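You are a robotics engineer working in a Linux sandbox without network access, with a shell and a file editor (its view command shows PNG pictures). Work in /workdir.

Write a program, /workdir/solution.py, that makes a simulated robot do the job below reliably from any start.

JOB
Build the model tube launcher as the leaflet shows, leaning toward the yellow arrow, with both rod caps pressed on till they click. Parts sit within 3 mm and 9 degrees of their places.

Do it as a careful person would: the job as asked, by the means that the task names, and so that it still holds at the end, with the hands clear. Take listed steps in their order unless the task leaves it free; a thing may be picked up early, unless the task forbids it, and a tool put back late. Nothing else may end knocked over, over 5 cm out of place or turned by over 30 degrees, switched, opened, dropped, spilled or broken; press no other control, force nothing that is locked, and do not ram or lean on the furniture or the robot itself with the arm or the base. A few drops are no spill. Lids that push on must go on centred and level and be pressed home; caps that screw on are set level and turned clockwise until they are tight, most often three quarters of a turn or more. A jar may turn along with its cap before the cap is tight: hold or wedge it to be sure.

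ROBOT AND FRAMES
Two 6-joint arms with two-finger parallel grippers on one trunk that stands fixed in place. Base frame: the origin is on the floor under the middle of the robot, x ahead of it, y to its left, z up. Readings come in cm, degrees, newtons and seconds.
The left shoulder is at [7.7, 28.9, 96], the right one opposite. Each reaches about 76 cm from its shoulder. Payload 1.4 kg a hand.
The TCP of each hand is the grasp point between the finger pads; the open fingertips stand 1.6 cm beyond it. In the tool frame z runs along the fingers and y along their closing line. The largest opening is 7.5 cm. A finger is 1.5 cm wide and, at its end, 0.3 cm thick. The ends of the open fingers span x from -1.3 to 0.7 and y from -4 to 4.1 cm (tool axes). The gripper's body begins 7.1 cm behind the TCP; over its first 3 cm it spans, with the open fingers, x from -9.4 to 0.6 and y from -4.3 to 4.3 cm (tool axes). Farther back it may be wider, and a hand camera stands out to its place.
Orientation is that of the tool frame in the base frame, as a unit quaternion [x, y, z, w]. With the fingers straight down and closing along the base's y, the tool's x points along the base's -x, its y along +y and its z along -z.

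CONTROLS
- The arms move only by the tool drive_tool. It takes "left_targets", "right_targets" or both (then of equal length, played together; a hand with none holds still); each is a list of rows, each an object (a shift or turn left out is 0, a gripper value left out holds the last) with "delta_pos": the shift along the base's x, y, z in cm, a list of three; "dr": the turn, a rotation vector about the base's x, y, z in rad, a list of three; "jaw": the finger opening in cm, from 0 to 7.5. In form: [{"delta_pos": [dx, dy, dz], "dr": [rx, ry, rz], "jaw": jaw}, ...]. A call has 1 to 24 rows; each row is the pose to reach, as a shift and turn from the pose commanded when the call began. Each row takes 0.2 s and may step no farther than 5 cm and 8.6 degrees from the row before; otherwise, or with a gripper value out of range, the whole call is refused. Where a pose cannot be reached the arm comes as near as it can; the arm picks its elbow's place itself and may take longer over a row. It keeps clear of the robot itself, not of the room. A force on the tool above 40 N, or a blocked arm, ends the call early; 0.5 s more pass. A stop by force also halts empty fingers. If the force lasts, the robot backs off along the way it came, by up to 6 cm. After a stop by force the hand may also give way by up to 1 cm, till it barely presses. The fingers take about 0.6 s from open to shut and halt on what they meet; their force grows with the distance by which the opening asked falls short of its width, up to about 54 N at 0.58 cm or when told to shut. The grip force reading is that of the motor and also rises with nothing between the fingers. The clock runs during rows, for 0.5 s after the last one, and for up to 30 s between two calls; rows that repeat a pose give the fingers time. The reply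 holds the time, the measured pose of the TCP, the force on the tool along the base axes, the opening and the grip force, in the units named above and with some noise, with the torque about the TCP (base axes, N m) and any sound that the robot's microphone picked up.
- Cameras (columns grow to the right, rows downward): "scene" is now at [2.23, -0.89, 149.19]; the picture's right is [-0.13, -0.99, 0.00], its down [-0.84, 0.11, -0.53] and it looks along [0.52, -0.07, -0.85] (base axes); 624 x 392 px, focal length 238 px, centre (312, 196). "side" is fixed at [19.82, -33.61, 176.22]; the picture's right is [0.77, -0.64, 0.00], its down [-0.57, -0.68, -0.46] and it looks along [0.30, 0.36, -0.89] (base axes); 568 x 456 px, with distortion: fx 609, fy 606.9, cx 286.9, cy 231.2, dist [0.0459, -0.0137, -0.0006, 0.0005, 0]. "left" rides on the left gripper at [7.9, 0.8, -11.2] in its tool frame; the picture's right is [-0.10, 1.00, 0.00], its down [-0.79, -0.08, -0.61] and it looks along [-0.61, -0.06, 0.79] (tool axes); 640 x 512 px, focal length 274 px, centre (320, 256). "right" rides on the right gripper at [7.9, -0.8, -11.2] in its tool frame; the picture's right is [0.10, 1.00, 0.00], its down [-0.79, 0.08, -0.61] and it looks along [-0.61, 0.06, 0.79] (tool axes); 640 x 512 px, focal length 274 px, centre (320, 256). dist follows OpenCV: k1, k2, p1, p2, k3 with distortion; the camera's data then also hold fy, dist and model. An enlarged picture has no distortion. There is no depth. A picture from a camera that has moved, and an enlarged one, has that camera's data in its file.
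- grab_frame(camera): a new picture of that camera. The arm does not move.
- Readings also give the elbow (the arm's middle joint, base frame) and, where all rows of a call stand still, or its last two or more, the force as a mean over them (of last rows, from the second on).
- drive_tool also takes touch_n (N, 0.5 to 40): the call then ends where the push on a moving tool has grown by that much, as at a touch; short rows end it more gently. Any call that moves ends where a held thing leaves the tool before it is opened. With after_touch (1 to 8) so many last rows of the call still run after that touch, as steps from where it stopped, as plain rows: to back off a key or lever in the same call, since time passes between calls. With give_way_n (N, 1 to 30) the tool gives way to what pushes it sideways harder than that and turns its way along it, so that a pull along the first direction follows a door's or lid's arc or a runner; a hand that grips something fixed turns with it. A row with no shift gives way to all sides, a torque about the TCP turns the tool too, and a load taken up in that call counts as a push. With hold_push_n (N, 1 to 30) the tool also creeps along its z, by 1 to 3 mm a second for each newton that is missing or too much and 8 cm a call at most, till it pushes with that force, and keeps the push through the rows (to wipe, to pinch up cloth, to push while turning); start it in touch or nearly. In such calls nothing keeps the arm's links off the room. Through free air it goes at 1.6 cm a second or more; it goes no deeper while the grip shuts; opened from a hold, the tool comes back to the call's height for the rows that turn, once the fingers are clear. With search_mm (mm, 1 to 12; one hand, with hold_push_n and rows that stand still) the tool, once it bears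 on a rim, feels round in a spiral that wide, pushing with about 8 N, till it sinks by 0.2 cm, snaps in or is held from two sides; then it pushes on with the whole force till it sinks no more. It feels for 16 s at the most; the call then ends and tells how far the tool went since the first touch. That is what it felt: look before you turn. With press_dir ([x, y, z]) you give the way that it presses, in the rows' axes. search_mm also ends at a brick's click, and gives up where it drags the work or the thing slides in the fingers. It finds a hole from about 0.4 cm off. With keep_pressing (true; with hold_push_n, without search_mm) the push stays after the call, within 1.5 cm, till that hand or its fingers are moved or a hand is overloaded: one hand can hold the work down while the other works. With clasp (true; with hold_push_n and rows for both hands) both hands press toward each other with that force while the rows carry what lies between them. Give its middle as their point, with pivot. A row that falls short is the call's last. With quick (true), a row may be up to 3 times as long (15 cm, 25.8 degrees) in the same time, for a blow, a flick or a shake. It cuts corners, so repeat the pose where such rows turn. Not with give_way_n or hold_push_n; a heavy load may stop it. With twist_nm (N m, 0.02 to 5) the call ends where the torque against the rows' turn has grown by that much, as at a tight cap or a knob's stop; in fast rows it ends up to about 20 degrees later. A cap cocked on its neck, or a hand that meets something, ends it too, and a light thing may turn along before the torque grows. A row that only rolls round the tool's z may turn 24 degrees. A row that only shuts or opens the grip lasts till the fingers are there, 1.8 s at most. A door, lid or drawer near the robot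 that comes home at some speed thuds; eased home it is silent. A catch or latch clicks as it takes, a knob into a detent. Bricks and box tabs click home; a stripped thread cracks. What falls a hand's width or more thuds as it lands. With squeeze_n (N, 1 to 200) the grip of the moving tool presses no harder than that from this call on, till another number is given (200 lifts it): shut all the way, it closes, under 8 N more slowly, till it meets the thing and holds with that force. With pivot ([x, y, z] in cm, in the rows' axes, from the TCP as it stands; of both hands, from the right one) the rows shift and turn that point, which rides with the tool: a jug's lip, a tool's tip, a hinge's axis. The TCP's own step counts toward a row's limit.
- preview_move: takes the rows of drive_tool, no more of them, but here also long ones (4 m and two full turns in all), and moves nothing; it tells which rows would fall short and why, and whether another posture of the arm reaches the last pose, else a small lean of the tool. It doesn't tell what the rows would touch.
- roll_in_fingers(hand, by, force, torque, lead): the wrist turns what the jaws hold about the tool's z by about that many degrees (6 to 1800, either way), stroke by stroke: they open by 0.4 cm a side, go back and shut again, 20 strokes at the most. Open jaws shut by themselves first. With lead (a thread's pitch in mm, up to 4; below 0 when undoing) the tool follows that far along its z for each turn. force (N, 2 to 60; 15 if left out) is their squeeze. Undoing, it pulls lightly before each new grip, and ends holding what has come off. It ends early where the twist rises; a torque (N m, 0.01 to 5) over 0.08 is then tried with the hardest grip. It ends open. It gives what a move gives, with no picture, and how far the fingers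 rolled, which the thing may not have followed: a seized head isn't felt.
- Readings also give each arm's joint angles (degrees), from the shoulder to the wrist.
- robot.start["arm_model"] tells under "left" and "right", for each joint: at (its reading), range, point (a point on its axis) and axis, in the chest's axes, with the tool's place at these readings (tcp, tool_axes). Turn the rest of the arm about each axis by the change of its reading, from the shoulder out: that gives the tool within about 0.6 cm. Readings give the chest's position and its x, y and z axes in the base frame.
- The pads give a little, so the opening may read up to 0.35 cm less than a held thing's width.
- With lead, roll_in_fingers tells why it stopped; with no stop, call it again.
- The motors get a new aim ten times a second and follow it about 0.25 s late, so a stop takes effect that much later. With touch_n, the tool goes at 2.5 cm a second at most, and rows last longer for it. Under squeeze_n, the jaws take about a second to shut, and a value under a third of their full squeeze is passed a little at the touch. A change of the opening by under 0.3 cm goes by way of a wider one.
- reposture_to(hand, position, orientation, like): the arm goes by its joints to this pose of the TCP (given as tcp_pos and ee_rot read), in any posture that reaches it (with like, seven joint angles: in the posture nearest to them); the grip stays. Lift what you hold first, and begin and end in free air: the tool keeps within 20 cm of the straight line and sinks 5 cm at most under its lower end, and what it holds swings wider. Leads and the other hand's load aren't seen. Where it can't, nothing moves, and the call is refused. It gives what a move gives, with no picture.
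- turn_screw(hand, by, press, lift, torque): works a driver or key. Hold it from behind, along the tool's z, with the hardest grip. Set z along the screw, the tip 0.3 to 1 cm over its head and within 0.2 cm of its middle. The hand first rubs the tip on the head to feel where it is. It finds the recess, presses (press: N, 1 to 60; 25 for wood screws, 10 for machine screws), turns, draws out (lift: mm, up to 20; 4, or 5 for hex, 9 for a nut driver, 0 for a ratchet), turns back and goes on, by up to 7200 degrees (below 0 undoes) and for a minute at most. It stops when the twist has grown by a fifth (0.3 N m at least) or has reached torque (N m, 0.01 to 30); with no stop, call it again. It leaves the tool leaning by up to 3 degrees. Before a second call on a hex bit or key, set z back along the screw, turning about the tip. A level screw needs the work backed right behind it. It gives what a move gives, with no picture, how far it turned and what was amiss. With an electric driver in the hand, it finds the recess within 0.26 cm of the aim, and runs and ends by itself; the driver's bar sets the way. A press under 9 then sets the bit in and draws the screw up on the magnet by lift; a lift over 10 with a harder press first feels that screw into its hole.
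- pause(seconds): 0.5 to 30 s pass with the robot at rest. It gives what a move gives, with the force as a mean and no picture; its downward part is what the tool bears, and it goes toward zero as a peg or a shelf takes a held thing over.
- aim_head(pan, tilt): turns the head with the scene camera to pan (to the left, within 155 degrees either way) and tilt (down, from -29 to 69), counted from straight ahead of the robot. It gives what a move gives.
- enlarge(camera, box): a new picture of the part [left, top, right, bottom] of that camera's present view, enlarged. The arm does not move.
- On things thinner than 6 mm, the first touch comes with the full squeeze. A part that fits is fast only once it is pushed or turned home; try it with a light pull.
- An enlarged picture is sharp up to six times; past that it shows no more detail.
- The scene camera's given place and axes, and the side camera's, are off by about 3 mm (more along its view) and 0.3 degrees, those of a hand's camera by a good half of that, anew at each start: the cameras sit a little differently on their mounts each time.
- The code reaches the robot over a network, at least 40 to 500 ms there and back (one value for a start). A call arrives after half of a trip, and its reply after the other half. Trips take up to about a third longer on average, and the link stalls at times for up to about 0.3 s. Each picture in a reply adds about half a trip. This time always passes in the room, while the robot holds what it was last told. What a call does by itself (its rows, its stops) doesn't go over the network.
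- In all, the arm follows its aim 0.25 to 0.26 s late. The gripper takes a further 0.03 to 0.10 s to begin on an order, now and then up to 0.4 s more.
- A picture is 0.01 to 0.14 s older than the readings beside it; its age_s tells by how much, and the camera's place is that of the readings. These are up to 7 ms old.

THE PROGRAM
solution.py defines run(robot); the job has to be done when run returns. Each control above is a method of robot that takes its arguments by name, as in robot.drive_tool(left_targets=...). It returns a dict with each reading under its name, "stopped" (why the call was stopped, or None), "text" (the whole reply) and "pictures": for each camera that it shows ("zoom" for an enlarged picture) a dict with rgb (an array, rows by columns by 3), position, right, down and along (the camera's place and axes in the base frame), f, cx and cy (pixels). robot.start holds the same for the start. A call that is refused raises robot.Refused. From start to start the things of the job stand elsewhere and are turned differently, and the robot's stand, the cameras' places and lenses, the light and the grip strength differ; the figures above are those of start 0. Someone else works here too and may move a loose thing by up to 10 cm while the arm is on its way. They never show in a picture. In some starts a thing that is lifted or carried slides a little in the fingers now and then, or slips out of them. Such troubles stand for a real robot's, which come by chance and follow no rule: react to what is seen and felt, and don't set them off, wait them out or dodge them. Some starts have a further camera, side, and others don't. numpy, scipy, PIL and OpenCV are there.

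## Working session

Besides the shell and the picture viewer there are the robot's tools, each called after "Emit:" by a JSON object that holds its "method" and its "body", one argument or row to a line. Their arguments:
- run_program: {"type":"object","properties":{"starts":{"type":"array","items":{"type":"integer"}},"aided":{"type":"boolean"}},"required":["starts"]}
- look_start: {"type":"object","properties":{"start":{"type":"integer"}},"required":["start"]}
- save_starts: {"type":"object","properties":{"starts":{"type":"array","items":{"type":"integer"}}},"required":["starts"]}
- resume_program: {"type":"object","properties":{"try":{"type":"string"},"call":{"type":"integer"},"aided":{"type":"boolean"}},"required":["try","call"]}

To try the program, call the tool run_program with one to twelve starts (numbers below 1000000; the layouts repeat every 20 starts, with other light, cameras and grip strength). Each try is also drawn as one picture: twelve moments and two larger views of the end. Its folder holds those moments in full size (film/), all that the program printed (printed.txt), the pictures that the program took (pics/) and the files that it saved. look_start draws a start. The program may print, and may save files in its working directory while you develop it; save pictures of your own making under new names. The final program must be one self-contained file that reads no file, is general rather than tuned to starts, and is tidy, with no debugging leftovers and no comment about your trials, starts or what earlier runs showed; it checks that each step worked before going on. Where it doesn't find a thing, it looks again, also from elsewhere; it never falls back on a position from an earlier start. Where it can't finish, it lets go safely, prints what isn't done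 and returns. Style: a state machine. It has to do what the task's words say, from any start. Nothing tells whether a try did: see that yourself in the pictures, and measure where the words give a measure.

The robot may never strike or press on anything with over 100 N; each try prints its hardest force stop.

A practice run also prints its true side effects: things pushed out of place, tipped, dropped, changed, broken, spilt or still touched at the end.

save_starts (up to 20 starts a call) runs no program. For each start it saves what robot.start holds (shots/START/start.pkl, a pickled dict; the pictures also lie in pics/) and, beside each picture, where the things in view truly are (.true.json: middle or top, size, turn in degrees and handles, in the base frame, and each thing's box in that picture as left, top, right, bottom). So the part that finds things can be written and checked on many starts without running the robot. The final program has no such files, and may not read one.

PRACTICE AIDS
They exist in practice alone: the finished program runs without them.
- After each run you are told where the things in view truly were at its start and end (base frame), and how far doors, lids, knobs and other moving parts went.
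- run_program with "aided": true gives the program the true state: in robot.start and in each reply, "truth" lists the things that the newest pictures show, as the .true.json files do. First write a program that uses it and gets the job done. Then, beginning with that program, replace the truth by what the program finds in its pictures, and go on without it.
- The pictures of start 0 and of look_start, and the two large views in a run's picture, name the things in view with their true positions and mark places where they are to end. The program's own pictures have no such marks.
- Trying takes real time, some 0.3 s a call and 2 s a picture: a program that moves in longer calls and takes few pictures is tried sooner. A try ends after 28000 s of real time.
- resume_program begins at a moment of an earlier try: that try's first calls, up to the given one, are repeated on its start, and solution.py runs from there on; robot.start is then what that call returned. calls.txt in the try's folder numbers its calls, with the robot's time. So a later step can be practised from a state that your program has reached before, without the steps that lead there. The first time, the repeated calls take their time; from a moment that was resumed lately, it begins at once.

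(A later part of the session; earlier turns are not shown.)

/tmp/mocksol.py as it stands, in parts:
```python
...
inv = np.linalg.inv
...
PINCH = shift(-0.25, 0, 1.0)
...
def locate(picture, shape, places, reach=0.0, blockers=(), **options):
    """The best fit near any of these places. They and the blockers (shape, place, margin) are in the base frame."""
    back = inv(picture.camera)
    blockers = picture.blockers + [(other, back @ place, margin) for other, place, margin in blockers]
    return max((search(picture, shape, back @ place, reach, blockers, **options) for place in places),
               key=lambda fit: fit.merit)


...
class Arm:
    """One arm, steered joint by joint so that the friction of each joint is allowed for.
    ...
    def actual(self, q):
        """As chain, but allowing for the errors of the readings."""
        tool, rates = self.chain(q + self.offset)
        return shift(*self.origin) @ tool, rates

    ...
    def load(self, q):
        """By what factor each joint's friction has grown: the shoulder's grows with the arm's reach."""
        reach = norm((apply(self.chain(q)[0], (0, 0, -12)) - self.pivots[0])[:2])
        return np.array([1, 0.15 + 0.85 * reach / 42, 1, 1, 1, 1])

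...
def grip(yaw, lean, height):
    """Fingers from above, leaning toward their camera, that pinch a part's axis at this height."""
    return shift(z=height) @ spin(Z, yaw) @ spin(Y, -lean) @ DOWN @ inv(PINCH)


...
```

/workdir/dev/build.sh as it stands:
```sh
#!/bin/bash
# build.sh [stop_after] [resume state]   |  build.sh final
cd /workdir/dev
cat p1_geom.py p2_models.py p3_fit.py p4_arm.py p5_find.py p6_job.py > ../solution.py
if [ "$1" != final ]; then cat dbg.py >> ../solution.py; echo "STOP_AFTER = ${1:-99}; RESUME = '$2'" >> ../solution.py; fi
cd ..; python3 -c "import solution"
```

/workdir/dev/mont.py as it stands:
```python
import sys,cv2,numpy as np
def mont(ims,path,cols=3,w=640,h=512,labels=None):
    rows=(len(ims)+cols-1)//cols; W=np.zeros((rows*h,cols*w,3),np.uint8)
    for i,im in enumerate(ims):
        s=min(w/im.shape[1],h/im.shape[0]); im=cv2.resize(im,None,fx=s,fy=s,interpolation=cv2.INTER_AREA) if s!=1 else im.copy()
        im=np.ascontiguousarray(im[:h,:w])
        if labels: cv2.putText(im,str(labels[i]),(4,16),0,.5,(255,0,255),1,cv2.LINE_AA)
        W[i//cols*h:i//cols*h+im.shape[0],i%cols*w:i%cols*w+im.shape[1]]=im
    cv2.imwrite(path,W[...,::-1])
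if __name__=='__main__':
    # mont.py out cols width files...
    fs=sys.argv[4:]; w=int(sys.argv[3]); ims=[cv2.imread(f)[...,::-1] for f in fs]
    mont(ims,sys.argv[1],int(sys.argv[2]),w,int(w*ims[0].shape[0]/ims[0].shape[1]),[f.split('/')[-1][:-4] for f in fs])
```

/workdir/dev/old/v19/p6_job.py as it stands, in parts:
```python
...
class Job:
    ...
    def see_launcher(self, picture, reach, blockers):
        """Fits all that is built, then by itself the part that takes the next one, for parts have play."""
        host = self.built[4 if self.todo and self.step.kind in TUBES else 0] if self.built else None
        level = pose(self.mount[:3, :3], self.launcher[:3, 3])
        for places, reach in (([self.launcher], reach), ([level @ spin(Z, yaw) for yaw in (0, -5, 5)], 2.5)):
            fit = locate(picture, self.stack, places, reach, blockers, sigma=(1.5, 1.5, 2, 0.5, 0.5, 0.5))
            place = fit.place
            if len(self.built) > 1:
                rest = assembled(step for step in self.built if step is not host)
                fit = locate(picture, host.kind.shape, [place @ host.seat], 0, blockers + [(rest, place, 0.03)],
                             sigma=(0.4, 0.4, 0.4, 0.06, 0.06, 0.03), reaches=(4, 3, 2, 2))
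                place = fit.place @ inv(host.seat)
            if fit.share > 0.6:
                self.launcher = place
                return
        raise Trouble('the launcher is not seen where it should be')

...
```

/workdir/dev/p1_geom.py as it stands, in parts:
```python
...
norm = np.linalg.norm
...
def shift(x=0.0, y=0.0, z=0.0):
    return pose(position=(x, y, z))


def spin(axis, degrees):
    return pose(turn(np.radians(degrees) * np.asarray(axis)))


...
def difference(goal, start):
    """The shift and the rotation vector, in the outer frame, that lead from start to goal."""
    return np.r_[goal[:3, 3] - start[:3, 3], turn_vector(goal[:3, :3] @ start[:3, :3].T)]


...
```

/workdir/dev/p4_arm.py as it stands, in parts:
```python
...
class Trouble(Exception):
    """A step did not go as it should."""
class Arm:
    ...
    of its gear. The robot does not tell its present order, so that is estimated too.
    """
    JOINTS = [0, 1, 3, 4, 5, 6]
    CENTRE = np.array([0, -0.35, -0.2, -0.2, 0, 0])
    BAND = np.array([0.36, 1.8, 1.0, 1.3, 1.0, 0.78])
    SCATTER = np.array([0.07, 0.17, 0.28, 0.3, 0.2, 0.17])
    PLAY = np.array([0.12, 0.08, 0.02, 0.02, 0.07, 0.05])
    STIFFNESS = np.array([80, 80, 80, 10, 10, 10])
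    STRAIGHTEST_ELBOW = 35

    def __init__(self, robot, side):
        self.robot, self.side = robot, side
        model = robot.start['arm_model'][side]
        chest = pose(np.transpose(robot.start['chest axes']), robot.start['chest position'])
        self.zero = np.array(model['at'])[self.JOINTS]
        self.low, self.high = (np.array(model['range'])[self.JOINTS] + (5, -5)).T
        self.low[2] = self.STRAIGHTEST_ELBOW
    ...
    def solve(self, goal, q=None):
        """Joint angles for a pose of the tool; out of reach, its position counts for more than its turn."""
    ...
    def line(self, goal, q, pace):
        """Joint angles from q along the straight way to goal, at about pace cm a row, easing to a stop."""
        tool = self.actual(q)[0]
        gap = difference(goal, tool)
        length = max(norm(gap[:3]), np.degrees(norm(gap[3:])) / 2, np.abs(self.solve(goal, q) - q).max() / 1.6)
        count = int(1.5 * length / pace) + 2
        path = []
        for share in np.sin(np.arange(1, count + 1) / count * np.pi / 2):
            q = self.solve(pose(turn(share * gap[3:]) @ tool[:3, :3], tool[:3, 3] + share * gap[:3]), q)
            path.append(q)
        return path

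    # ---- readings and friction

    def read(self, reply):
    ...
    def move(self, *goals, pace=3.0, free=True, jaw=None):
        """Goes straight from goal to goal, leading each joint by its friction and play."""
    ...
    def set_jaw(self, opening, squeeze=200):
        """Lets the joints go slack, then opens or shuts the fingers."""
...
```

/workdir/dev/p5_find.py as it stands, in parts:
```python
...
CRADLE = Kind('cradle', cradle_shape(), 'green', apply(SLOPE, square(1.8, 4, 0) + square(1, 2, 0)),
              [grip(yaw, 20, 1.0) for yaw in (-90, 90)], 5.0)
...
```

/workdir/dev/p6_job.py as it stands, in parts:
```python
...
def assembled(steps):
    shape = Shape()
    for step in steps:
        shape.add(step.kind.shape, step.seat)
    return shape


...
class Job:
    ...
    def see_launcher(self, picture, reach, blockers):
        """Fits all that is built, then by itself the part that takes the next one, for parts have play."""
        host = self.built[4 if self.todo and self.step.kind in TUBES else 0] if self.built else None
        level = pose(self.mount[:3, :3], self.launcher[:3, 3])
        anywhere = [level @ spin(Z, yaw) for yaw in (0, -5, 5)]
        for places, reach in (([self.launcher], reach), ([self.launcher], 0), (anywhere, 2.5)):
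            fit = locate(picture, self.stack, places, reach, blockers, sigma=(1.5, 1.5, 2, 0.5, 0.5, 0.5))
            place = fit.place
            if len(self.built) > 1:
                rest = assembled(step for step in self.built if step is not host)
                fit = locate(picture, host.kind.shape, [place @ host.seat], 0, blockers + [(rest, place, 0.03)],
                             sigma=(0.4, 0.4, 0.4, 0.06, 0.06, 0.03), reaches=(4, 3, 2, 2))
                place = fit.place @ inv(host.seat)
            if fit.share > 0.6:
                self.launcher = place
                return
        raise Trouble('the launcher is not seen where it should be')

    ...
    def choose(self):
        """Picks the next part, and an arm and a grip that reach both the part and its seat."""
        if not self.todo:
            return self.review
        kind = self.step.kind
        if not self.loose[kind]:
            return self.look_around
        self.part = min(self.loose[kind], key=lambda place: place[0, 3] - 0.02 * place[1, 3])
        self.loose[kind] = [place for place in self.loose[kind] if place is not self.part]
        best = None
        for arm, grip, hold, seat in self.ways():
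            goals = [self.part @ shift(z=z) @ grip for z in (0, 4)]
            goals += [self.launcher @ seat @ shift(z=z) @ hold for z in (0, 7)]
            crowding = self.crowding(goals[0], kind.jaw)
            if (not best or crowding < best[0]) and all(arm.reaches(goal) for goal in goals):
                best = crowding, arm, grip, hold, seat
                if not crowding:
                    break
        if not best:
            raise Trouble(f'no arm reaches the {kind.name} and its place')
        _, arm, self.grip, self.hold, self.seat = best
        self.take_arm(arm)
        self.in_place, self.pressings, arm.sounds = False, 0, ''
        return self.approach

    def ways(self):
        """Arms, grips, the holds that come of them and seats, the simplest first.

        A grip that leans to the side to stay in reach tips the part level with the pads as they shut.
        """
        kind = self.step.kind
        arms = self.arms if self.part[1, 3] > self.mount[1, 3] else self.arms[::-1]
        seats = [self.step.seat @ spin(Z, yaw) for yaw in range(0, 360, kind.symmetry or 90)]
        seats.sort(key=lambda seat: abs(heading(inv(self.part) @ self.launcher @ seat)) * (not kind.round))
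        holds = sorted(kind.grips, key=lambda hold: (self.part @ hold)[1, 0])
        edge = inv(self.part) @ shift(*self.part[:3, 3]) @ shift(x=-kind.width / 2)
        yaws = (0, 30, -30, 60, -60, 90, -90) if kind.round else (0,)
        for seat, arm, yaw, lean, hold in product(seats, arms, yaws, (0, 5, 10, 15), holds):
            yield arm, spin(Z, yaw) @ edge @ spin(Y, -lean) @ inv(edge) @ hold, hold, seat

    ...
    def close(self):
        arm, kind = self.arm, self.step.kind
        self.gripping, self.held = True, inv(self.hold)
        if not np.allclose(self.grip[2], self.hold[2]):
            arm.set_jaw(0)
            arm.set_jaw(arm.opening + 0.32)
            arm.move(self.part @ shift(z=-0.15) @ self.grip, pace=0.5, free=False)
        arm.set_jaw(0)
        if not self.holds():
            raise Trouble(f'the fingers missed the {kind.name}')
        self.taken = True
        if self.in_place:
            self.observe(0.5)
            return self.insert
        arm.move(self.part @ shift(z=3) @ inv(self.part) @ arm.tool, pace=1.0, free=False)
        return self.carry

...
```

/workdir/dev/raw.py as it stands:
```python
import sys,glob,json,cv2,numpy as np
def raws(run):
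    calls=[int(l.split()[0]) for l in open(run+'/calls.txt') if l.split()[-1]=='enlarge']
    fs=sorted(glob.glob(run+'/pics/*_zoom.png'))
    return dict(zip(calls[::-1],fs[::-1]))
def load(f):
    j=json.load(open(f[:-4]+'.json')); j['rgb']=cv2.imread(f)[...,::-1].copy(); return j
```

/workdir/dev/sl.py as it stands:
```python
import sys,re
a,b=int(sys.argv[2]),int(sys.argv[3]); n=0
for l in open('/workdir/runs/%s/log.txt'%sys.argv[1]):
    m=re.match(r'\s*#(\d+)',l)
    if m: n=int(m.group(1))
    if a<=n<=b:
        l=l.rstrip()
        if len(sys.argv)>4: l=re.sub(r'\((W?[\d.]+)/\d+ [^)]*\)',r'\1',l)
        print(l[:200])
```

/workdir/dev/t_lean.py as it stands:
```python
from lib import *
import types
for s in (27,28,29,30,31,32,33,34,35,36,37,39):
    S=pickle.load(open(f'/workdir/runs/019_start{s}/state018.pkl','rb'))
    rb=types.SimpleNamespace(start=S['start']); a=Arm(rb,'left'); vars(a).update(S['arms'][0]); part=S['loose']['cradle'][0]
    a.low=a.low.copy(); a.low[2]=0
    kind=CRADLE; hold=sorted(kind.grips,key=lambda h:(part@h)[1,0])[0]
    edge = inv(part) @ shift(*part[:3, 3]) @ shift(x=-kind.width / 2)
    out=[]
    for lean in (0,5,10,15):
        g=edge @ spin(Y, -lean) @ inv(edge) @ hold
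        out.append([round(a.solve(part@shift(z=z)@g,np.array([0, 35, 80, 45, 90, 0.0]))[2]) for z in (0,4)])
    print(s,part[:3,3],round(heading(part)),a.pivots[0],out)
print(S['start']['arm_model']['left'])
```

```bash
cd /workdir; for s in 27 29 37; do python3 dev/sl.py 022_start$s 23 32 | grep -v carry| cut -c1-110; done; python3 - <<'E'
import pickle,numpy as np
np.set_printoptions(precision=2,suppress=True,linewidth=170)
for s in (37,29):
  for e in pickle.load(open(f'/workdir/runs/022_start{s}/log.pkl','rb')):
    if 23<e['call']<30: r=e['r']; print(e['call'],e['state'],e['rows'],e['order']-e['motor'],r['left_tcp_pos'],r['left_ft_force'],r['left_opening'])
E
```

```text
  #23 see -4.8 1.8 -8.2 r 0.0 -0.1 0.2  (0.98/310 -0.5 1.5 -0.5 r 0.0 0.1 0.2)
  #32 obs -1.4 1.5 31.5 r 0.4 -0.4 -1.1  (0.96/282 0.2 0.2 -6.3 r 0 -0.4 -0.9) (0.99/140 0.4 -0.7 0.4 r -0.4 -
  #23 see -0.8 3.8 -8.2 r 0 0.2 0  (0.97/311 -1.4 -0.8 -1.1 r 0.0 0.2 -0.1)
  #29 STOPPED stopped in row 8 (left hand): the held thing left the tool; the commanded pose is now the measur
Trouble: the left arm stopped: stopped in row 8 (left hand): the held thing left the tool; the commanded pose 
#29 recover cradle t=85 open 0.00
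#30 revisit
  #23 see -3.1 2.0 -9.0 r -0.1 0.1 0  (0.98/313 0 0.2 -0.3 r 0.0 0.0 0)
  #32 obs 0.2 2.1 27.6 r 0.6 2.2 -1.1  (0.94/282 -1.0 0.2 -9.1 r 0.1 2.3 -1.2) (0.98/136 -1.0 -2.2 0.2 r -0.6 
24 approach cradle 5 [ 0.04  1.76  0.83 -1.87 -1.22  0.01] [60.07, 22.43, 77.13] [0.1, 0.8, 3.7] 7.0
25 close cradle 3 [ 0.15  0.24 -0.24 -0.55  0.11 -0.22] [60.1, 22.53, 77.64] [-2.5, 0.3, 3.3] 5.1
26 close cradle 3 [ 0.02 -0.33 -0.16 -0.27 -0.02  0.01] [60.12, 22.55, 77.69] [2.0, -1.0, 0.2] 5.38
27 close cradle 5 [ 0.5   2.33  0.7  -2.05 -0.02 -1.07] [60.08, 22.28, 77.41] [-1.0, 0.9, 3.5] 5.4
28 close cradle 3 [ 0.11 -0.07  0.02 -0.78  0.08  0.05] [60.08, 22.36, 77.75] [-1.5, 1.2, 2.8] 5.12
29 close cradle 8 [ 0.18 -2.87 -0.55  0.54  0.06 -0.01] [60.08, 22.51, 80.71] [0.2, -0.1, -1.9] 4.98
24 approach cradle 5 [ 0.35 -0.28  0.86 -1.72 -1.27  0.69] [60.36, 22.33, 77.16] [3.6, 1.0, 1.5] 7.0
25 close cradle 3 [ 0.05 -0.25  0.23 -0.93 -0.09 -0.08] [60.33, 22.4, 77.44] [1.6, 0.3, 2.7] 5.15
26 close cradle 3 [-0.04 -0.49  0.   -0.35 -0.08  0.02] [60.34, 22.39, 77.44] [-2.2, 0.7, 0.0] 5.45
27 close cradle 6 [ 0.02  1.58  1.21 -2.09 -1.23 -0.8 ] [60.33, 22.36, 76.91] [1.1, 0.2, 6.3] 5.45
28 close cradle 3 [ 0.03  0.11 -0.11 -0.82 -0.12 -0.14] [60.27, 22.42, 77.37] [0.7, 0.5, 4.0] 5.12
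29 close cradle 8 [ 0.   -0.4  -0.19 -0.2  -0.01  0.01] [60.26, 22.43, 80.68] [0.6, 0.3, -0.1] 0.0
```

```bash
cd /workdir/dev; cat > t_cr.py <<'E'
from lib import *
import types,re
for run in sorted(glob.glob('/workdir/runs/0*_start*')):
    n=int(run.split('/')[-1][:3])
    if n<int(sys.argv[1]) or not os.path.exists(run+'/fits.pkl'): continue
    st=sorted(glob.glob(run+'/state*.pkl'))
    if not st: continue
    S=pickle.load(open(st[0],'rb')); a=Arm(types.SimpleNamespace(start=S['start']),'left'); vars(a).update(S['arms'][0])
    F=pickle.load(open(run+'/fits.pkl','rb')); L=pickle.load(open(run+'/log.pkl','rb'))
    cl=[e for e in L if e['state']=='close cradle']
    if not cl: continue
    c=cl[0]['call']; f=[x for x in F if x['call']<c][-1]; part=f['camera']@f['seen']
    e=[e for e in L if e['call']<c][-1]; T=inv(part)@a.actual(e['q'])[0]
    lean=np.degrees(np.arcsin(abs(T[2,1]))); g=[x for x in F if x['state']=='carry cradle']
    if not g: continue
    H=inv(g[0]['eye']@g[0]['seen'])
    print(run[-11:],'lean %.0f'%lean,'pinch',(T@PINCH)[:3,3],'Fz %.1f'%e['r']['left_ft_force'][2],'open',[x['r']['left_opening'] for x in cl],'-> pinch',(H@PINCH)[:3,3],'tilt %.1f'%np.degrees(np.arcsin(H[2,1])))
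E
python3 t_cr.py 18; python3 sl.py 022_start29 29 74 s | cut -c1-150 | head -24
```

```text
018_start17 lean 10 pinch [-0.15  0.09  1.57] Fz 0.3 open [5.04, 4.95] -> pinch [-0.   -0.05  1.73] tilt 1.4
018_start18 lean 10 pinch [-0.19 -0.11  1.48] Fz 1.7 open [5.03, 4.96] -> pinch [ 0.   -0.    1.56] tilt 1.6
018_start20 lean 10 pinch [-0.17  0.09  1.44] Fz 0.7 open [5.22, 4.95] -> pinch [ 0.01 -0.03  1.67] tilt -1.0
018_start21 lean 10 pinch [-0.3   0.07  1.46] Fz 4.2 open [5.18, 4.98] -> pinch [ 0.02 -0.05  1.79] tilt 2.4
018_start22 lean 10 pinch [-0.27  0.05  1.46] Fz 3.8 open [5.16, 4.99] -> pinch [0.01 0.05 1.78] tilt 2.3
018_start23 lean 9 pinch [-0.57  0.15  1.42] Fz 2.2 open [5.22, 4.95] -> pinch [0.   0.01 1.82] tilt 1.5
018_start24 lean 10 pinch [-0.27  0.04  1.5 ] Fz 4.7 open [5.18, 4.96] -> pinch [0.02 0.   1.82] tilt 1.4
018_start25 lean 10 pinch [-0.28  0.04  1.37] Fz 3.3 open [5.12, 4.96] -> pinch [ 0.01 -0.06  1.72] tilt 2.1
018_start26 lean 10 pinch [-0.26  0.13  1.38] Fz 1.5 open [4.99, 4.97] -> pinch [0.02 0.11 1.76] tilt 2.6
019_start27 lean 10 pinch [-0.27 -0.12  1.46] Fz 4.2 open [5.2, 4.96] -> pinch [ 0.   -0.03  1.77] tilt 2.1
019_start28 lean 10 pinch [-0.32  0.13  1.44] Fz 5.3 open [5.24, 4.96] -> pinch [ 0.01 -0.04  1.66] tilt -0.7
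019_start29 lean 10 pinch [-0.24  0.01  1.46] Fz 3.2 open [5.15, 5.0] -> pinch [0.02 0.06 1.79] tilt 2.8
019_start30 lean 5 pinch [-0.05  0.13  1.14] Fz 3.1 open [5.04, 5.04] -> pinch [0.03 0.12 1.16] tilt 3.5
019_start31 lean 10 pinch [-0.27  0.05  1.43] Fz 4.1 open [5.09, 4.98] -> pinch [0.01 0.06 1.77] tilt 1.8
019_start32 lean 10 pinch [-0.24  0.07  1.44] Fz 2.6 open [5.08, 4.96] -> pinch [0.02 0.05 1.81] tilt 1.3
019_start33 lean 10 pinch [-0.31  0.11  1.46] Fz 4.3 open [4.95, 4.95] -> pinch [-0.    0.05  1.83] tilt 1.8
019_start34 lean 10 pinch [-0.37  0.11  1.42] Fz 4.5 open [5.2, 5.04] -> pinch [ 0.03 -0.09  1.68] tilt 4.2
019_start35 lean 10 pinch [-0.27  0.16  1.41] Fz 4.3 open [5.09, 4.99] -> pinch [0.02 0.11 1.72] tilt 2.2
019_start36 lean 10 pinch [-0.22 -0.05  1.45] Fz 4.3 open [5.14, 4.96] -> pinch [ 0.01 -0.07  1.79] tilt 2.1
019_start37 lean 10 pinch [-0.13  0.06  1.55] Fz 2.0 open [5.1, 4.98] -> pinch [ 0.02 -0.01  1.89] tilt 2.4
019_start39 lean 5 pinch [-0.21  0.01  1.06] Fz 3.2 open [5.0, 5.0] -> pinch [0.02 0.06 1.14] tilt 2.8
020_start27 lean 10 pinch [-0.33 -0.08  1.43] Fz 5.0 open [5.36, 5.24, 4.92] -> pinch [ 0.   -0.07  1.82] tilt 0.6
020_start29 lean 10 pinch [-0.21  0.04  1.41] Fz 3.5 open [5.38, 5.15, 4.97] -> pinch [0.02 0.01 1.78] tilt 2.1
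020_start32 lean 10 pinch [-0.21  0.07  1.43] Fz 2.3 open [5.39, 5.08, 4.96] -> pinch [0.02 0.04 1.8 ] tilt 1.4
020_start33 lean 10 pinch [-0.19  0.08  1.48] Fz 0.7 open [5.37, 5.1, 4.98] -> pinch [0.   0.02 1.8 ] tilt 2.2
020_start37 lean 10 pinch [-0.17  0.08  1.45] Fz 1.0 open [5.38, 5.12, 4.98] -> pinch [0.02 0.04 1.76] tilt 2.6
022_start27 lean 10 pinch [-0.21 -0.12  1.48] Fz 4.7 open [5.2, 5.52, 5.5, 5.32, 4.96] -> pinch [-0.   -0.02  1.63] tilt -0.4
022_start29 lean 10 pinch [-0.3   0.06  1.39] Fz 1.5 open [5.15, 5.45, 5.45, 5.12, 0.0, 5.15, 5.45, 5.47, 5.17, 5.0] -> pinch [0.02 0.29 1.9 ] tilt 3.1
022_start37 lean 10 pinch [-0.35  0.07  1.39] Fz 3.7 open [5.1, 5.38, 5.4, 5.12, 4.98] -> pinch [ 0.02 -0.02  1.92] tilt 2.3
  #29 STOPPED stopped in row 8 (left hand): the held thing left the tool; the commanded pose is now the measured one
Trouble: the left arm stopped: stopped in row 8 (left hand): the held thing left the tool; the commanded pose is now the measured one
#29 recover cradle t=85 open 0.00
#30 revisit
  #33 check  0.97 0.21 W0.21
Trouble: the cradle is not in its place
#33 recover cradle t=95 open 6.40
#33 survey
   loose {'rod cap': [[44.0, -26.1, 75.4, 0], [44.0, -20.6, 75.4, 0]], 'cradle': [[60.1, 22.2, 75.6, 0]], 'guide plate': [[43.2, 22.3, 75.6, 0]], 'spa
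#37 choose cradle t=104
  #40 see -19.6 5.8 -39.6 r 0.9 0.3 0.1  0.95
  #42 see -5.4 -4.0 -0.8 r 1.0 -0.1 0.1  0.97
#50 carry open 5.00
  #53 obs 0.8 -3.1 30.4 r -0.2 2.7 -1.2  0.95 1.00
  #55 obs 2.3 0.4 17.6 r 0.4 -0.6 0.3  0.96 0.96
  #57 obs -1.1 2.3 14.3 r 0.7 0 0.2  0.95 0.95
  #59 obs -1.7 2.0 14.2 r 0.4 0.2 0.1  0.95 0.93
  #61 obs -3.0 0.1 16.8 r -0.1 0.6 -0.1  0.96 0.92
  #63 obs 2.6 -1.7 16.9 r -0.3 -0.4 0  0.95 0.96
  #65 obs 0.6 -0.4 18.3 r -0.1 -0.1 0  0.96 0.93
  #67 obs 0.7 -0.6 12.0 r -0.1 -0.1 0.0  0.96 0.96
  #69 obs -0.3 0.1 7.3 r 0.0 0.1 0.0  0.96 0.94
  #71 obs 0.3 -0.3 1.5 r 0 -0.1 0.0  0.96 0.94
  #74 check  0.99 0.97
```

```bash
cd /workdir/dev; cat p1_geom.py p2_models.py p3_fit.py p4_arm.py p5_find.py > ../solution.py; cat >> ../solution.py <<'E'
import pickle
def run(robot):
    np.set_printoptions(precision=1,suppress=True,linewidth=170)
    S=pickle.load(open('/workdir/runs/020_start37/state018.pkl','rb')); now=robot.start
    class R:
        start=S['start']
        def __getattr__(s,n): return getattr(robot,n)
    a=Arm(R(),'left'); vars(a).update(S['arms'][0]); a.read(now); a.low=a.low.copy(); a.low[2]=8
    a.order=[e for e in pickle.load(open('/workdir/runs/020_start37/log.pkl','rb')) if e['call']==20][0]['order']
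    part=S['loose']['cradle'][0]; hold=sorted(CRADLE.grips,key=lambda h:(part@h)[1,0])[0]
    edge = inv(part) @ shift(*part[:3, 3]) @ shift(x=-2.5)
    for lean in (9,8,7,6,5,4):
        g=part@shift(z=4.5)@edge @ spin(Y, -lean) @ inv(edge) @ hold
        try: a.move(g,pace=1.0)
        except Trouble as t: print(str(t)[:200])
        print(lean,a.solve(g),a.motor,a.order,difference(a.tool,g)[:3]*10)
E
```

```text
(no output)
```

Emit:
{"method": "resume_program", "body": {
  "try": "020_start37",
  "call": 21
}}

```text
start 37: the program ran to its end; ended at 204 s after 27 calls; force stops 0; side effects: tl board is still touched; tl mount is still touched; picture: runs/023_start37/film.png
truly, at the start (base frame, cm): launcher cradle middle [59.6, 22.0, 78.4], turned -90.0 degrees; breech plate middle [51.9, 22.0, 75.5], turned -90.0 degrees; spacer middle [44.0, -10.0, 76.1], turned -90.0 degrees; spacer middle [44.0, -15.5, 76.1], turned -90.0 degrees; guide plate middle [43.1, 22.0, 75.3], turned -90.0 degrees; red launch tube middle [58.0, -12.0, 80.3], turned -90.0 degrees; blue launch tube middle [58.0, -21.6, 80.3], turned -90.0 degrees; red launch tube middle [58.0, -16.8, 80.3], turned -90.0 degrees; blue launch tube middle [52.0, -16.8, 80.3], turned -90.0 degrees; red launch tube middle [52.0, -12.0, 80.3], turned -90.0 degrees; blue launch tube middle [52.0, -21.6, 80.3], turned -90.0 degrees; rod cap middle [44.0, -21.0, 75.6], turned -90.0 degrees; rod cap middle [44.0, -26.5, 75.6], turned -90.0 degrees; teal t-shirt middle [44.8, -40.5, 76.2], its own corners (two of the hem, then the upper outer ends) [[49.9, -38.2, 74.3], [44.4, -41.1, 74.2], [41.6, -34.3, 74.1], [49.2, -52.0, 74.1]], the middle of its top edge [40.3, -44.0,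 74.2], 22% lying open; launcher mount middle [48.5, 3.0, 77.7], turned -90.0 degrees; launcher board middle [51.5, 3.0, 75.5], turned -90.0 degrees
truly, at the end (base frame, cm): launcher cradle middle [59.8, 22.5, 78.4], turned -90.0 degrees; breech plate middle [51.9, 22.0, 75.5], turned -90.0 degrees; spacer middle [44.0, -10.0, 76.1], turned -90.0 degrees; spacer middle [44.0, -15.5, 76.1], turned -90.0 degrees; guide plate middle [43.1, 22.0, 75.3], turned -90.0 degrees; red launch tube middle [58.0, -12.0, 80.3], turned -90.0 degrees; blue launch tube middle [58.0, -21.6, 80.3], turned -90.0 degrees; red launch tube middle [58.0, -16.8, 80.3], turned -90.0 degrees; blue launch tube middle [52.0, -16.8, 80.3], turned -90.0 degrees; red launch tube middle [52.0, -12.0, 80.3], turned -90.0 degrees; blue launch tube middle [52.0, -21.6, 80.3], turned -90.0 degrees; rod cap middle [44.0, -21.0, 75.6], turned -90.0 degrees; rod cap middle [44.0, -26.5, 75.6], turned -90.0 degrees; launcher mount middle [48.5, 3.1, 77.7], turned -90.0 degrees; model tube launcher leaflet middle [80.2, 4.8, 87.3], turned -99.0 degrees; launcher board middle [51.5, 3.0, 75.5], turned -90.0 degrees
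9 [  28.4   87.9   23.5   83.   151.9 -113. ] [  29.6   94.7   18.8   74.1  175.6 -112.2] [  26.5   96.6   32.3   66.7  173.1 -116.5] [ 15.4 -33.5  32.5]
the left arm stopped: left hand out of reach, approached as far as the arm can
8 [  28.3   87.7   23.5   83.   151.2 -113. ] [  29.7   94.1   18.9   74.5  175.7 -111.7] [  29.7   93.7   18.7   74.3  175.7 -111.7] [ 14.8 -34.9  37.1]
7 [  27.2  106.1    8.    83.   173.  -113. ] [  29.6   94.    19.9   76.3  175.2 -113.1] [  26.7  108.     7.8   82.8  173.  -113. ] [ 12.7 -34.8  33.2]
6 [  27.2  105.8    8.    83.   173.  -113. ] [  29.6   93.2   21.3   76.2  175.1 -114. ] [  26.7  107.7    7.8   82.8  173.  -113. ] [ 11.7 -35.3  32.6]
5 [  27.2  105.5    8.    83.   173.  -113. ] [  29.5   93.6   20.3   76.8  175.2 -113.8] [  26.7  101.8   13.7   78.6  171.7 -113.8] [ 11.8 -34.7  34.3]
4 [  27.3  105.2    8.    83.   173.  -113. ] [  29.5   94.6   19.    78.3  175.2 -112.3] [  26.8  105.5   14.3   78.5  171.8 -114.2] [ 10.  -33.2  32.4]
```

```bash
cd /workdir; cut -c1-200 runs/023_start37/calls.txt | sed -n '19,34p'; cd dev; cat > t_x.py <<'E'
from lib import *
import types
S=pickle.load(open('/workdir/runs/020_start37/state018.pkl','rb')); a=Arm(types.SimpleNamespace(start=S['start']),'left'); vars(a).update(S['arms'][0]); a.low=a.low.copy(); a.low[2]=8
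L=[e for e in pickle.load(open('/workdir/runs/020_start37/log.pkl','rb')) if e['call']==20][0]; a.q=L['q']; print(a.q,a.tool)
part=S['loose']['cradle'][0]; hold=sorted(CRADLE.grips,key=lambda h:(part@h)[1,0])[0]; print(part)
edge = inv(part) @ shift(*part[:3, 3]) @ shift(x=-2.5)
g=part@shift(z=4.5)@edge @ spin(Y, -9) @ inv(edge) @ hold; print(g,a.solve(g))
E
python3 t_x.py
```

```text
19 62.4 s drive_tool
20 66.0 s drive_tool
21 66.2 s enlarge
22 72.6 s drive_tool
23 77.8 s drive_tool
24 83.1 s drive_tool
25 88.4 s drive_tool
26 93.7 s drive_tool
27 98.9 s drive_tool
28 102.3 s drive_tool
29 108.6 s drive_tool
30 113.5 s drive_tool
31 118.3 s drive_tool
32 123.0 s drive_tool
33 127.7 s drive_tool
34 134.2 s drive_tool
[  6.35  58.98  52.71  55.14  70.75 -83.26] [[ 0.06  0.98  0.17 60.28]
 [ 0.94  0.01 -0.34 22.54]
 [-0.34  0.18 -0.92 81.98]
 [ 0.    0.    0.    1.  ]]
[[ 1.   -0.01  0.   60.6 ]
 [ 0.01  1.    0.   21.73]
 [ 0.    0.    1.   74.99]
 [ 0.    0.    0.    1.  ]]
[[ 0.06 -0.99  0.14 60.28]
 [-0.94 -0.01  0.34 21.15]
 [-0.34 -0.16 -0.93 81.71]
 [ 0.    0.    0.    1.  ]] [  27.08  106.61    8.     83.    173.   -113.  ]
```

```bash
cd /workdir/dev; python3 - <<'E'
s=open('p4_arm.py').read()
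a="""            path.append(q)
        return path
"""
b="""            path.append(q)
        if norm(difference(goal, self.actual(q)[0]) * (1, 1, 1, 10, 10, 10)) > 3:
            raise Trouble(f'the {self.side} arm has no straight way to its goal')
        return path
"""
assert a in s
open('p4_arm.py','w').write(s.replace(a,b))
t=open('../solution.py').read(); t=t[t.index('import pickle\ndef run'):].replace("(part@h)[1,0])[0]","(part@h)[1,0])[1]").replace("shift(z=4.5)","shift(z=4.2)")
open('probe.py','w').write(t)
E
cat p1_geom.py p2_models.py p3_fit.py p4_arm.py p5_find.py probe.py > ../solution.py; sed -i 's/(part@h)\[1,0\])\[0\]/(part@h)[1,0])[1]/; s/for lean in (0,5,10,15)/for lean in (4,5,6,7,8,10)/; /^print(S/d' t_lean.py; python3 t_lean.py
```

```text
27 [59.85 21.96 74.95] 0 [ 6.01 30.   91.91] [[37, 29], [42, 36], [46, 40], [49, 44], [52, 48], [58, 54]]
28 [60.94 22.04 74.97] 0 [ 6.01 30.02 91.9 ] [[32, 18], [37, 30], [42, 36], [46, 41], [49, 45], [56, 51]]
29 [60.67 22.29 75.57] 0 [ 6.01 29.99 91.9 ] [[16, 8], [29, 14], [36, 27], [40, 34], [45, 39], [51, 47]]
30 [59.86 22.53 74.53] 0 [ 6.01 30.02 91.9 ] [[47, 42], [51, 46], [54, 49], [57, 53], [59, 55], [64, 61]]
31 [60.84 21.72 74.16] 0 [ 6.01 30.01 91.92] [[34, 24], [39, 32], [43, 37], [47, 42], [50, 46], [56, 52]]
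32 [60.13 21.74 75.17] 0 [ 6.   30.02 91.91] [[38, 30], [42, 36], [46, 41], [50, 45], [53, 49], [59, 55]]
33 [60.29 22.18 75.3 ] 0 [ 6.02 30.02 91.91] [[18, 21], [14, 20], [29, 14], [35, 27], [40, 34], [48, 43]]
34 [60.13 21.25 75.27] 0 [ 6.01 29.99 91.9 ] [[16, 8], [29, 14], [35, 27], [40, 34], [44, 39], [51, 47]]
35 [59.91 22.4  75.22] 0 [ 6.   30.01 91.89] [[22, 22], [14, 23], [24, 14], [32, 20], [38, 30], [46, 41]]
36 [60.08 21.93 74.8 ] 0 [ 6.02 29.99 91.89] [[38, 31], [43, 37], [46, 41], [50, 45], [53, 49], [59, 55]]
37 [60.62 21.74 74.96] 0 [ 6.02 30.02 91.91] [[35, 27], [40, 34], [44, 39], [48, 43], [51, 47], [57, 53]]
39 [60.32 21.38 75.2 ] 0 [ 6.03 30.01 91.91] [[47, 41], [50, 45], [53, 49], [56, 52], [59, 55], [64, 60]]
```

Emit:
{"method": "resume_program", "body": {
  "try": "020_start37",
  "call": 21
}}

```text
start 37: the program ran to its end; ended at 80 s after 6 calls; force stops 0; side effects: none; picture: runs/024_start37/film.png
truly, at the start (base frame, cm): launcher cradle middle [59.6, 22.0, 78.4], turned -90.0 degrees; breech plate middle [51.9, 22.0, 75.5], turned -90.0 degrees; spacer middle [44.0, -10.0, 76.1], turned -90.0 degrees; spacer middle [44.0, -15.5, 76.1], turned -90.0 degrees; guide plate middle [43.1, 22.0, 75.3], turned -90.0 degrees; red launch tube middle [58.0, -12.0, 80.3], turned -90.0 degrees; blue launch tube middle [58.0, -21.6, 80.3], turned -90.0 degrees; red launch tube middle [58.0, -16.8, 80.3], turned -90.0 degrees; blue launch tube middle [52.0, -16.8, 80.3], turned -90.0 degrees; red launch tube middle [52.0, -12.0, 80.3], turned -90.0 degrees; blue launch tube middle [52.0, -21.6, 80.3], turned -90.0 degrees; rod cap middle [44.0, -21.0, 75.6], turned -90.0 degrees; rod cap middle [44.0, -26.5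, 75.6], turned -90.0 degrees; teal t-shirt middle [44.8, -40.5, 76.2], its own corners (two of the hem, then the upper outer ends) [[49.9, -38.2, 74.3], [44.4, -41.1, 74.2], [41.6, -34.3, 74.1], [49.2, -52.0, 74.1]], the middle of its top edge [40.3, -44.0, 74.2], 22% lying open; launcher mount middle [48.5, 3.0, 77.7], turned -90.0 degrees; launcher board middle [51.5, 3.0, 75.5], turned -90.0 degrees
truly, at the end (base frame, cm): launcher cradle middle [59.6, 22.0, 78.4], turned -90.0 degrees; breech plate middle [51.9, 22.0, 75.5], turned -90.0 degrees; spacer middle [44.0, -10.0, 76.1], turned -90.0 degrees; spacer middle [44.0, -15.5, 76.1], turned -90.0 degrees; guide plate middle [43.1, 22.0, 75.3], turned -90.0 degrees; red launch tube middle [58.0, -12.0, 80.3], turned -90.0 degrees; blue launch tube middle [58.0, -21.6, 80.3], turned -90.0 degrees; red launch tube middle [58.0, -16.8, 80.3], turned -90.0 degrees; blue launch tube middle [52.0, -16.8, 80.3], turned -90.0 degrees; red launch tube middle [52.0, -12.0, 80.3], turned -90.0 degrees; blue launch tube middle [52.0, -21.6, 80.3], turned -90.0 degrees; rod cap middle [44.0, -21.0, 75.6], turned -90.0 degrees; rod cap middle [44.0, -26.5, 75.6], turned -90.0 degrees; launcher mount middle [48.5, 3.0, 77.7], turned -90.0 degrees; launcher board middle [51.5, 3.0, 75.5], turned -90.0 degrees; model tube launcher leaflet middle [80.2, 4.8, 87.3], turned -99.0 degrees
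9 [  6.5  61.   50.   56.9  70.6 -83. ] [  6.2  61.1  50.2  56.8  70.5 -82.9] [  6.1  62.8  49.   57.9  69.6 -82.1] [-0.2  2.5 -1.4]
8 [  6.5  62.7  46.6  59.6  70.5 -83. ] [  6.5  62.2  47.7  58.7  70.3 -83. ] [  7.   64.3  45.8  60.3  69.5 -82.9] [ 0.1  0.7 -0. ]
7 [  6.5  64.7  42.8  62.5  70.4 -83. ] [  6.3  64.5  43.2  62.3  70.3 -83. ] [  6.5  66.4  41.8  63.5  70.3 -82.9] [-0.6  0.8 -0.2]
6 [  6.4  66.9  38.4  65.6  70.2 -83. ] [  6.2  67.2  37.7  65.9  69.9 -83. ] [  6.3  68.8  36.9  66.9  69.1 -83. ] [1.  0.1 0.8]
5 [  6.4  69.5  33.2  69.2  70.1 -83.1] [  6.2  69.9  32.7  69.6  70.1 -83.5] [  6.2  71.6  31.5  70.5  71.1 -83.9] [ 0.3  0.7 -0.3]
4 [  6.3  73.2  25.8  73.9  70.  -83.1] [  6.1  73.7  25.2  74.3  70.  -82.8] [  6.1  75.5  23.8  75.3  70.1 -82.2] [-0.4  0.8 -0.9]
```

```bash
cd /workdir/dev; python3 - <<'E'
s=open('p6_job.py').read()
def rep(a,b):
    global s
    assert s.count(a)==1,a
    s=s.replace(a,b)
rep("""        if not np.allclose(self.grip[2], self.hold[2]):
            arm.set_jaw(0)
            arm.set_jaw(arm.opening + 0.32)
            arm.move(self.part @ shift(z=-0.15) @ self.grip, pace=0.5, free=False)
""","")
rep("yaws, (0, 5, 10, 15), holds)","yaws, range(16), holds)")
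rep("for z in (0, 4)]","for z in (0, 2)]")
rep("""        anywhere = [level @ spin(Z, yaw) for yaw in (0, -5, 5)]
        for places, reach in (([self.launcher], reach), ([self.launcher], 0), (anywhere, 2.5)):
""","""        for places, reach in (([self.launcher], reach), ([level @ spin(Z, yaw) for yaw in (0, -5, 5)], 2.5)):
""")
rep("""                rest = assembled(step for step in self.built if step is not host)
                fit = locate(picture, host.kind.shape, [place @ host.seat], 0, blockers + [(rest, place, 0.03)],
                             sigma=(0.4, 0.4, 0.4, 0.06, 0.06, 0.03), reaches=(4, 3, 2, 2))
                place""","""                others = blockers + [(assembled(step for step in self.built if step is not host), place, 0.03)]
                fit = locate(picture, host.kind.shape, [place @ host.seat], 0, others,
                             sigma=(0.4, 0.4, 0.4, 0.06, 0.06, 0.03), reaches=(4, 3, 2, 2))
                if fit.share < 0.8:
                    alone = locate(picture, host.kind.shape, [self.launcher @ host.seat], 0.5, others,
                                   sigma=(1.5, 1.5, 2, 0.5, 0.5, 0.5))
                    fit = alone if alone.share > max(fit.share + 0.1, 0.8) else fit
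                place""")
open('p6_job.py','w').write(s)
s=open('p4_arm.py').read()
rep("STRAIGHTEST_ELBOW = 35","STRAIGHTEST_ELBOW = 24")
open('p4_arm.py','w').write(s)
E
./build.sh; time python3 mock.py 0 | tail -5
```

```text
red tube right [ 58. -17.  75.] q [16. 46. 75. 30. 98. 14.] seat q [ 52.  28. 103.   8. 130.  37.] 177 97 1701
blue tube right [ 58. -22.  75.] q [10. 43. 80. 27. 95.  9.] seat q [ 50.  24. 110.   3. 129.  34.] 193 106 1862
Done. The cradle is 0.0 degrees off the arrow.
206 110 2006 {'left': array([-37.,  -9.,  26.,  19.,  68., -92.]), 'right': array([-41., -18.,  24.,   1.,  81., -55.])} {'left': array([ 41.,  73., 111.,  81.,  94.,  33.]), 'right': array([ 61.,  54., 123.,  77., 136.,  46.])}
[[29.0, -47.0, 99.0], [31.9, -37.1, 98.5], [34.7, -27.7, 97.9], [36.4, -21.9, 97.6], [38.7, -14.2, 97.2], [40.5, -7.9, 96.9], [41.8, -3.5, 96.6], [42.5, -1.0, 96.5], [42.6, -0.6, 96.5], [42.6, -0.6, 94.1], [43.2, -0.7, 93.1], [44.3, -0.7, 90.6], [45.2, -0.7, 88.8], [45.5, -0.7, 88.2], [45.8, -0.7, 87.5], [46.1, -0.7, 86.8], [46.1, -0.7, 86.8], [46.1, -0.7, 86.8], [45.1, -0.6, 88.9], [43.9, -0.6, 91.6], [42.9, -0.6, 93.6], [42.3, -0.6, 94.9], [42.2, -0.6, 95.1]]
real	0m8.619s
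user	0m8.730s
sys	0m0.083s
```

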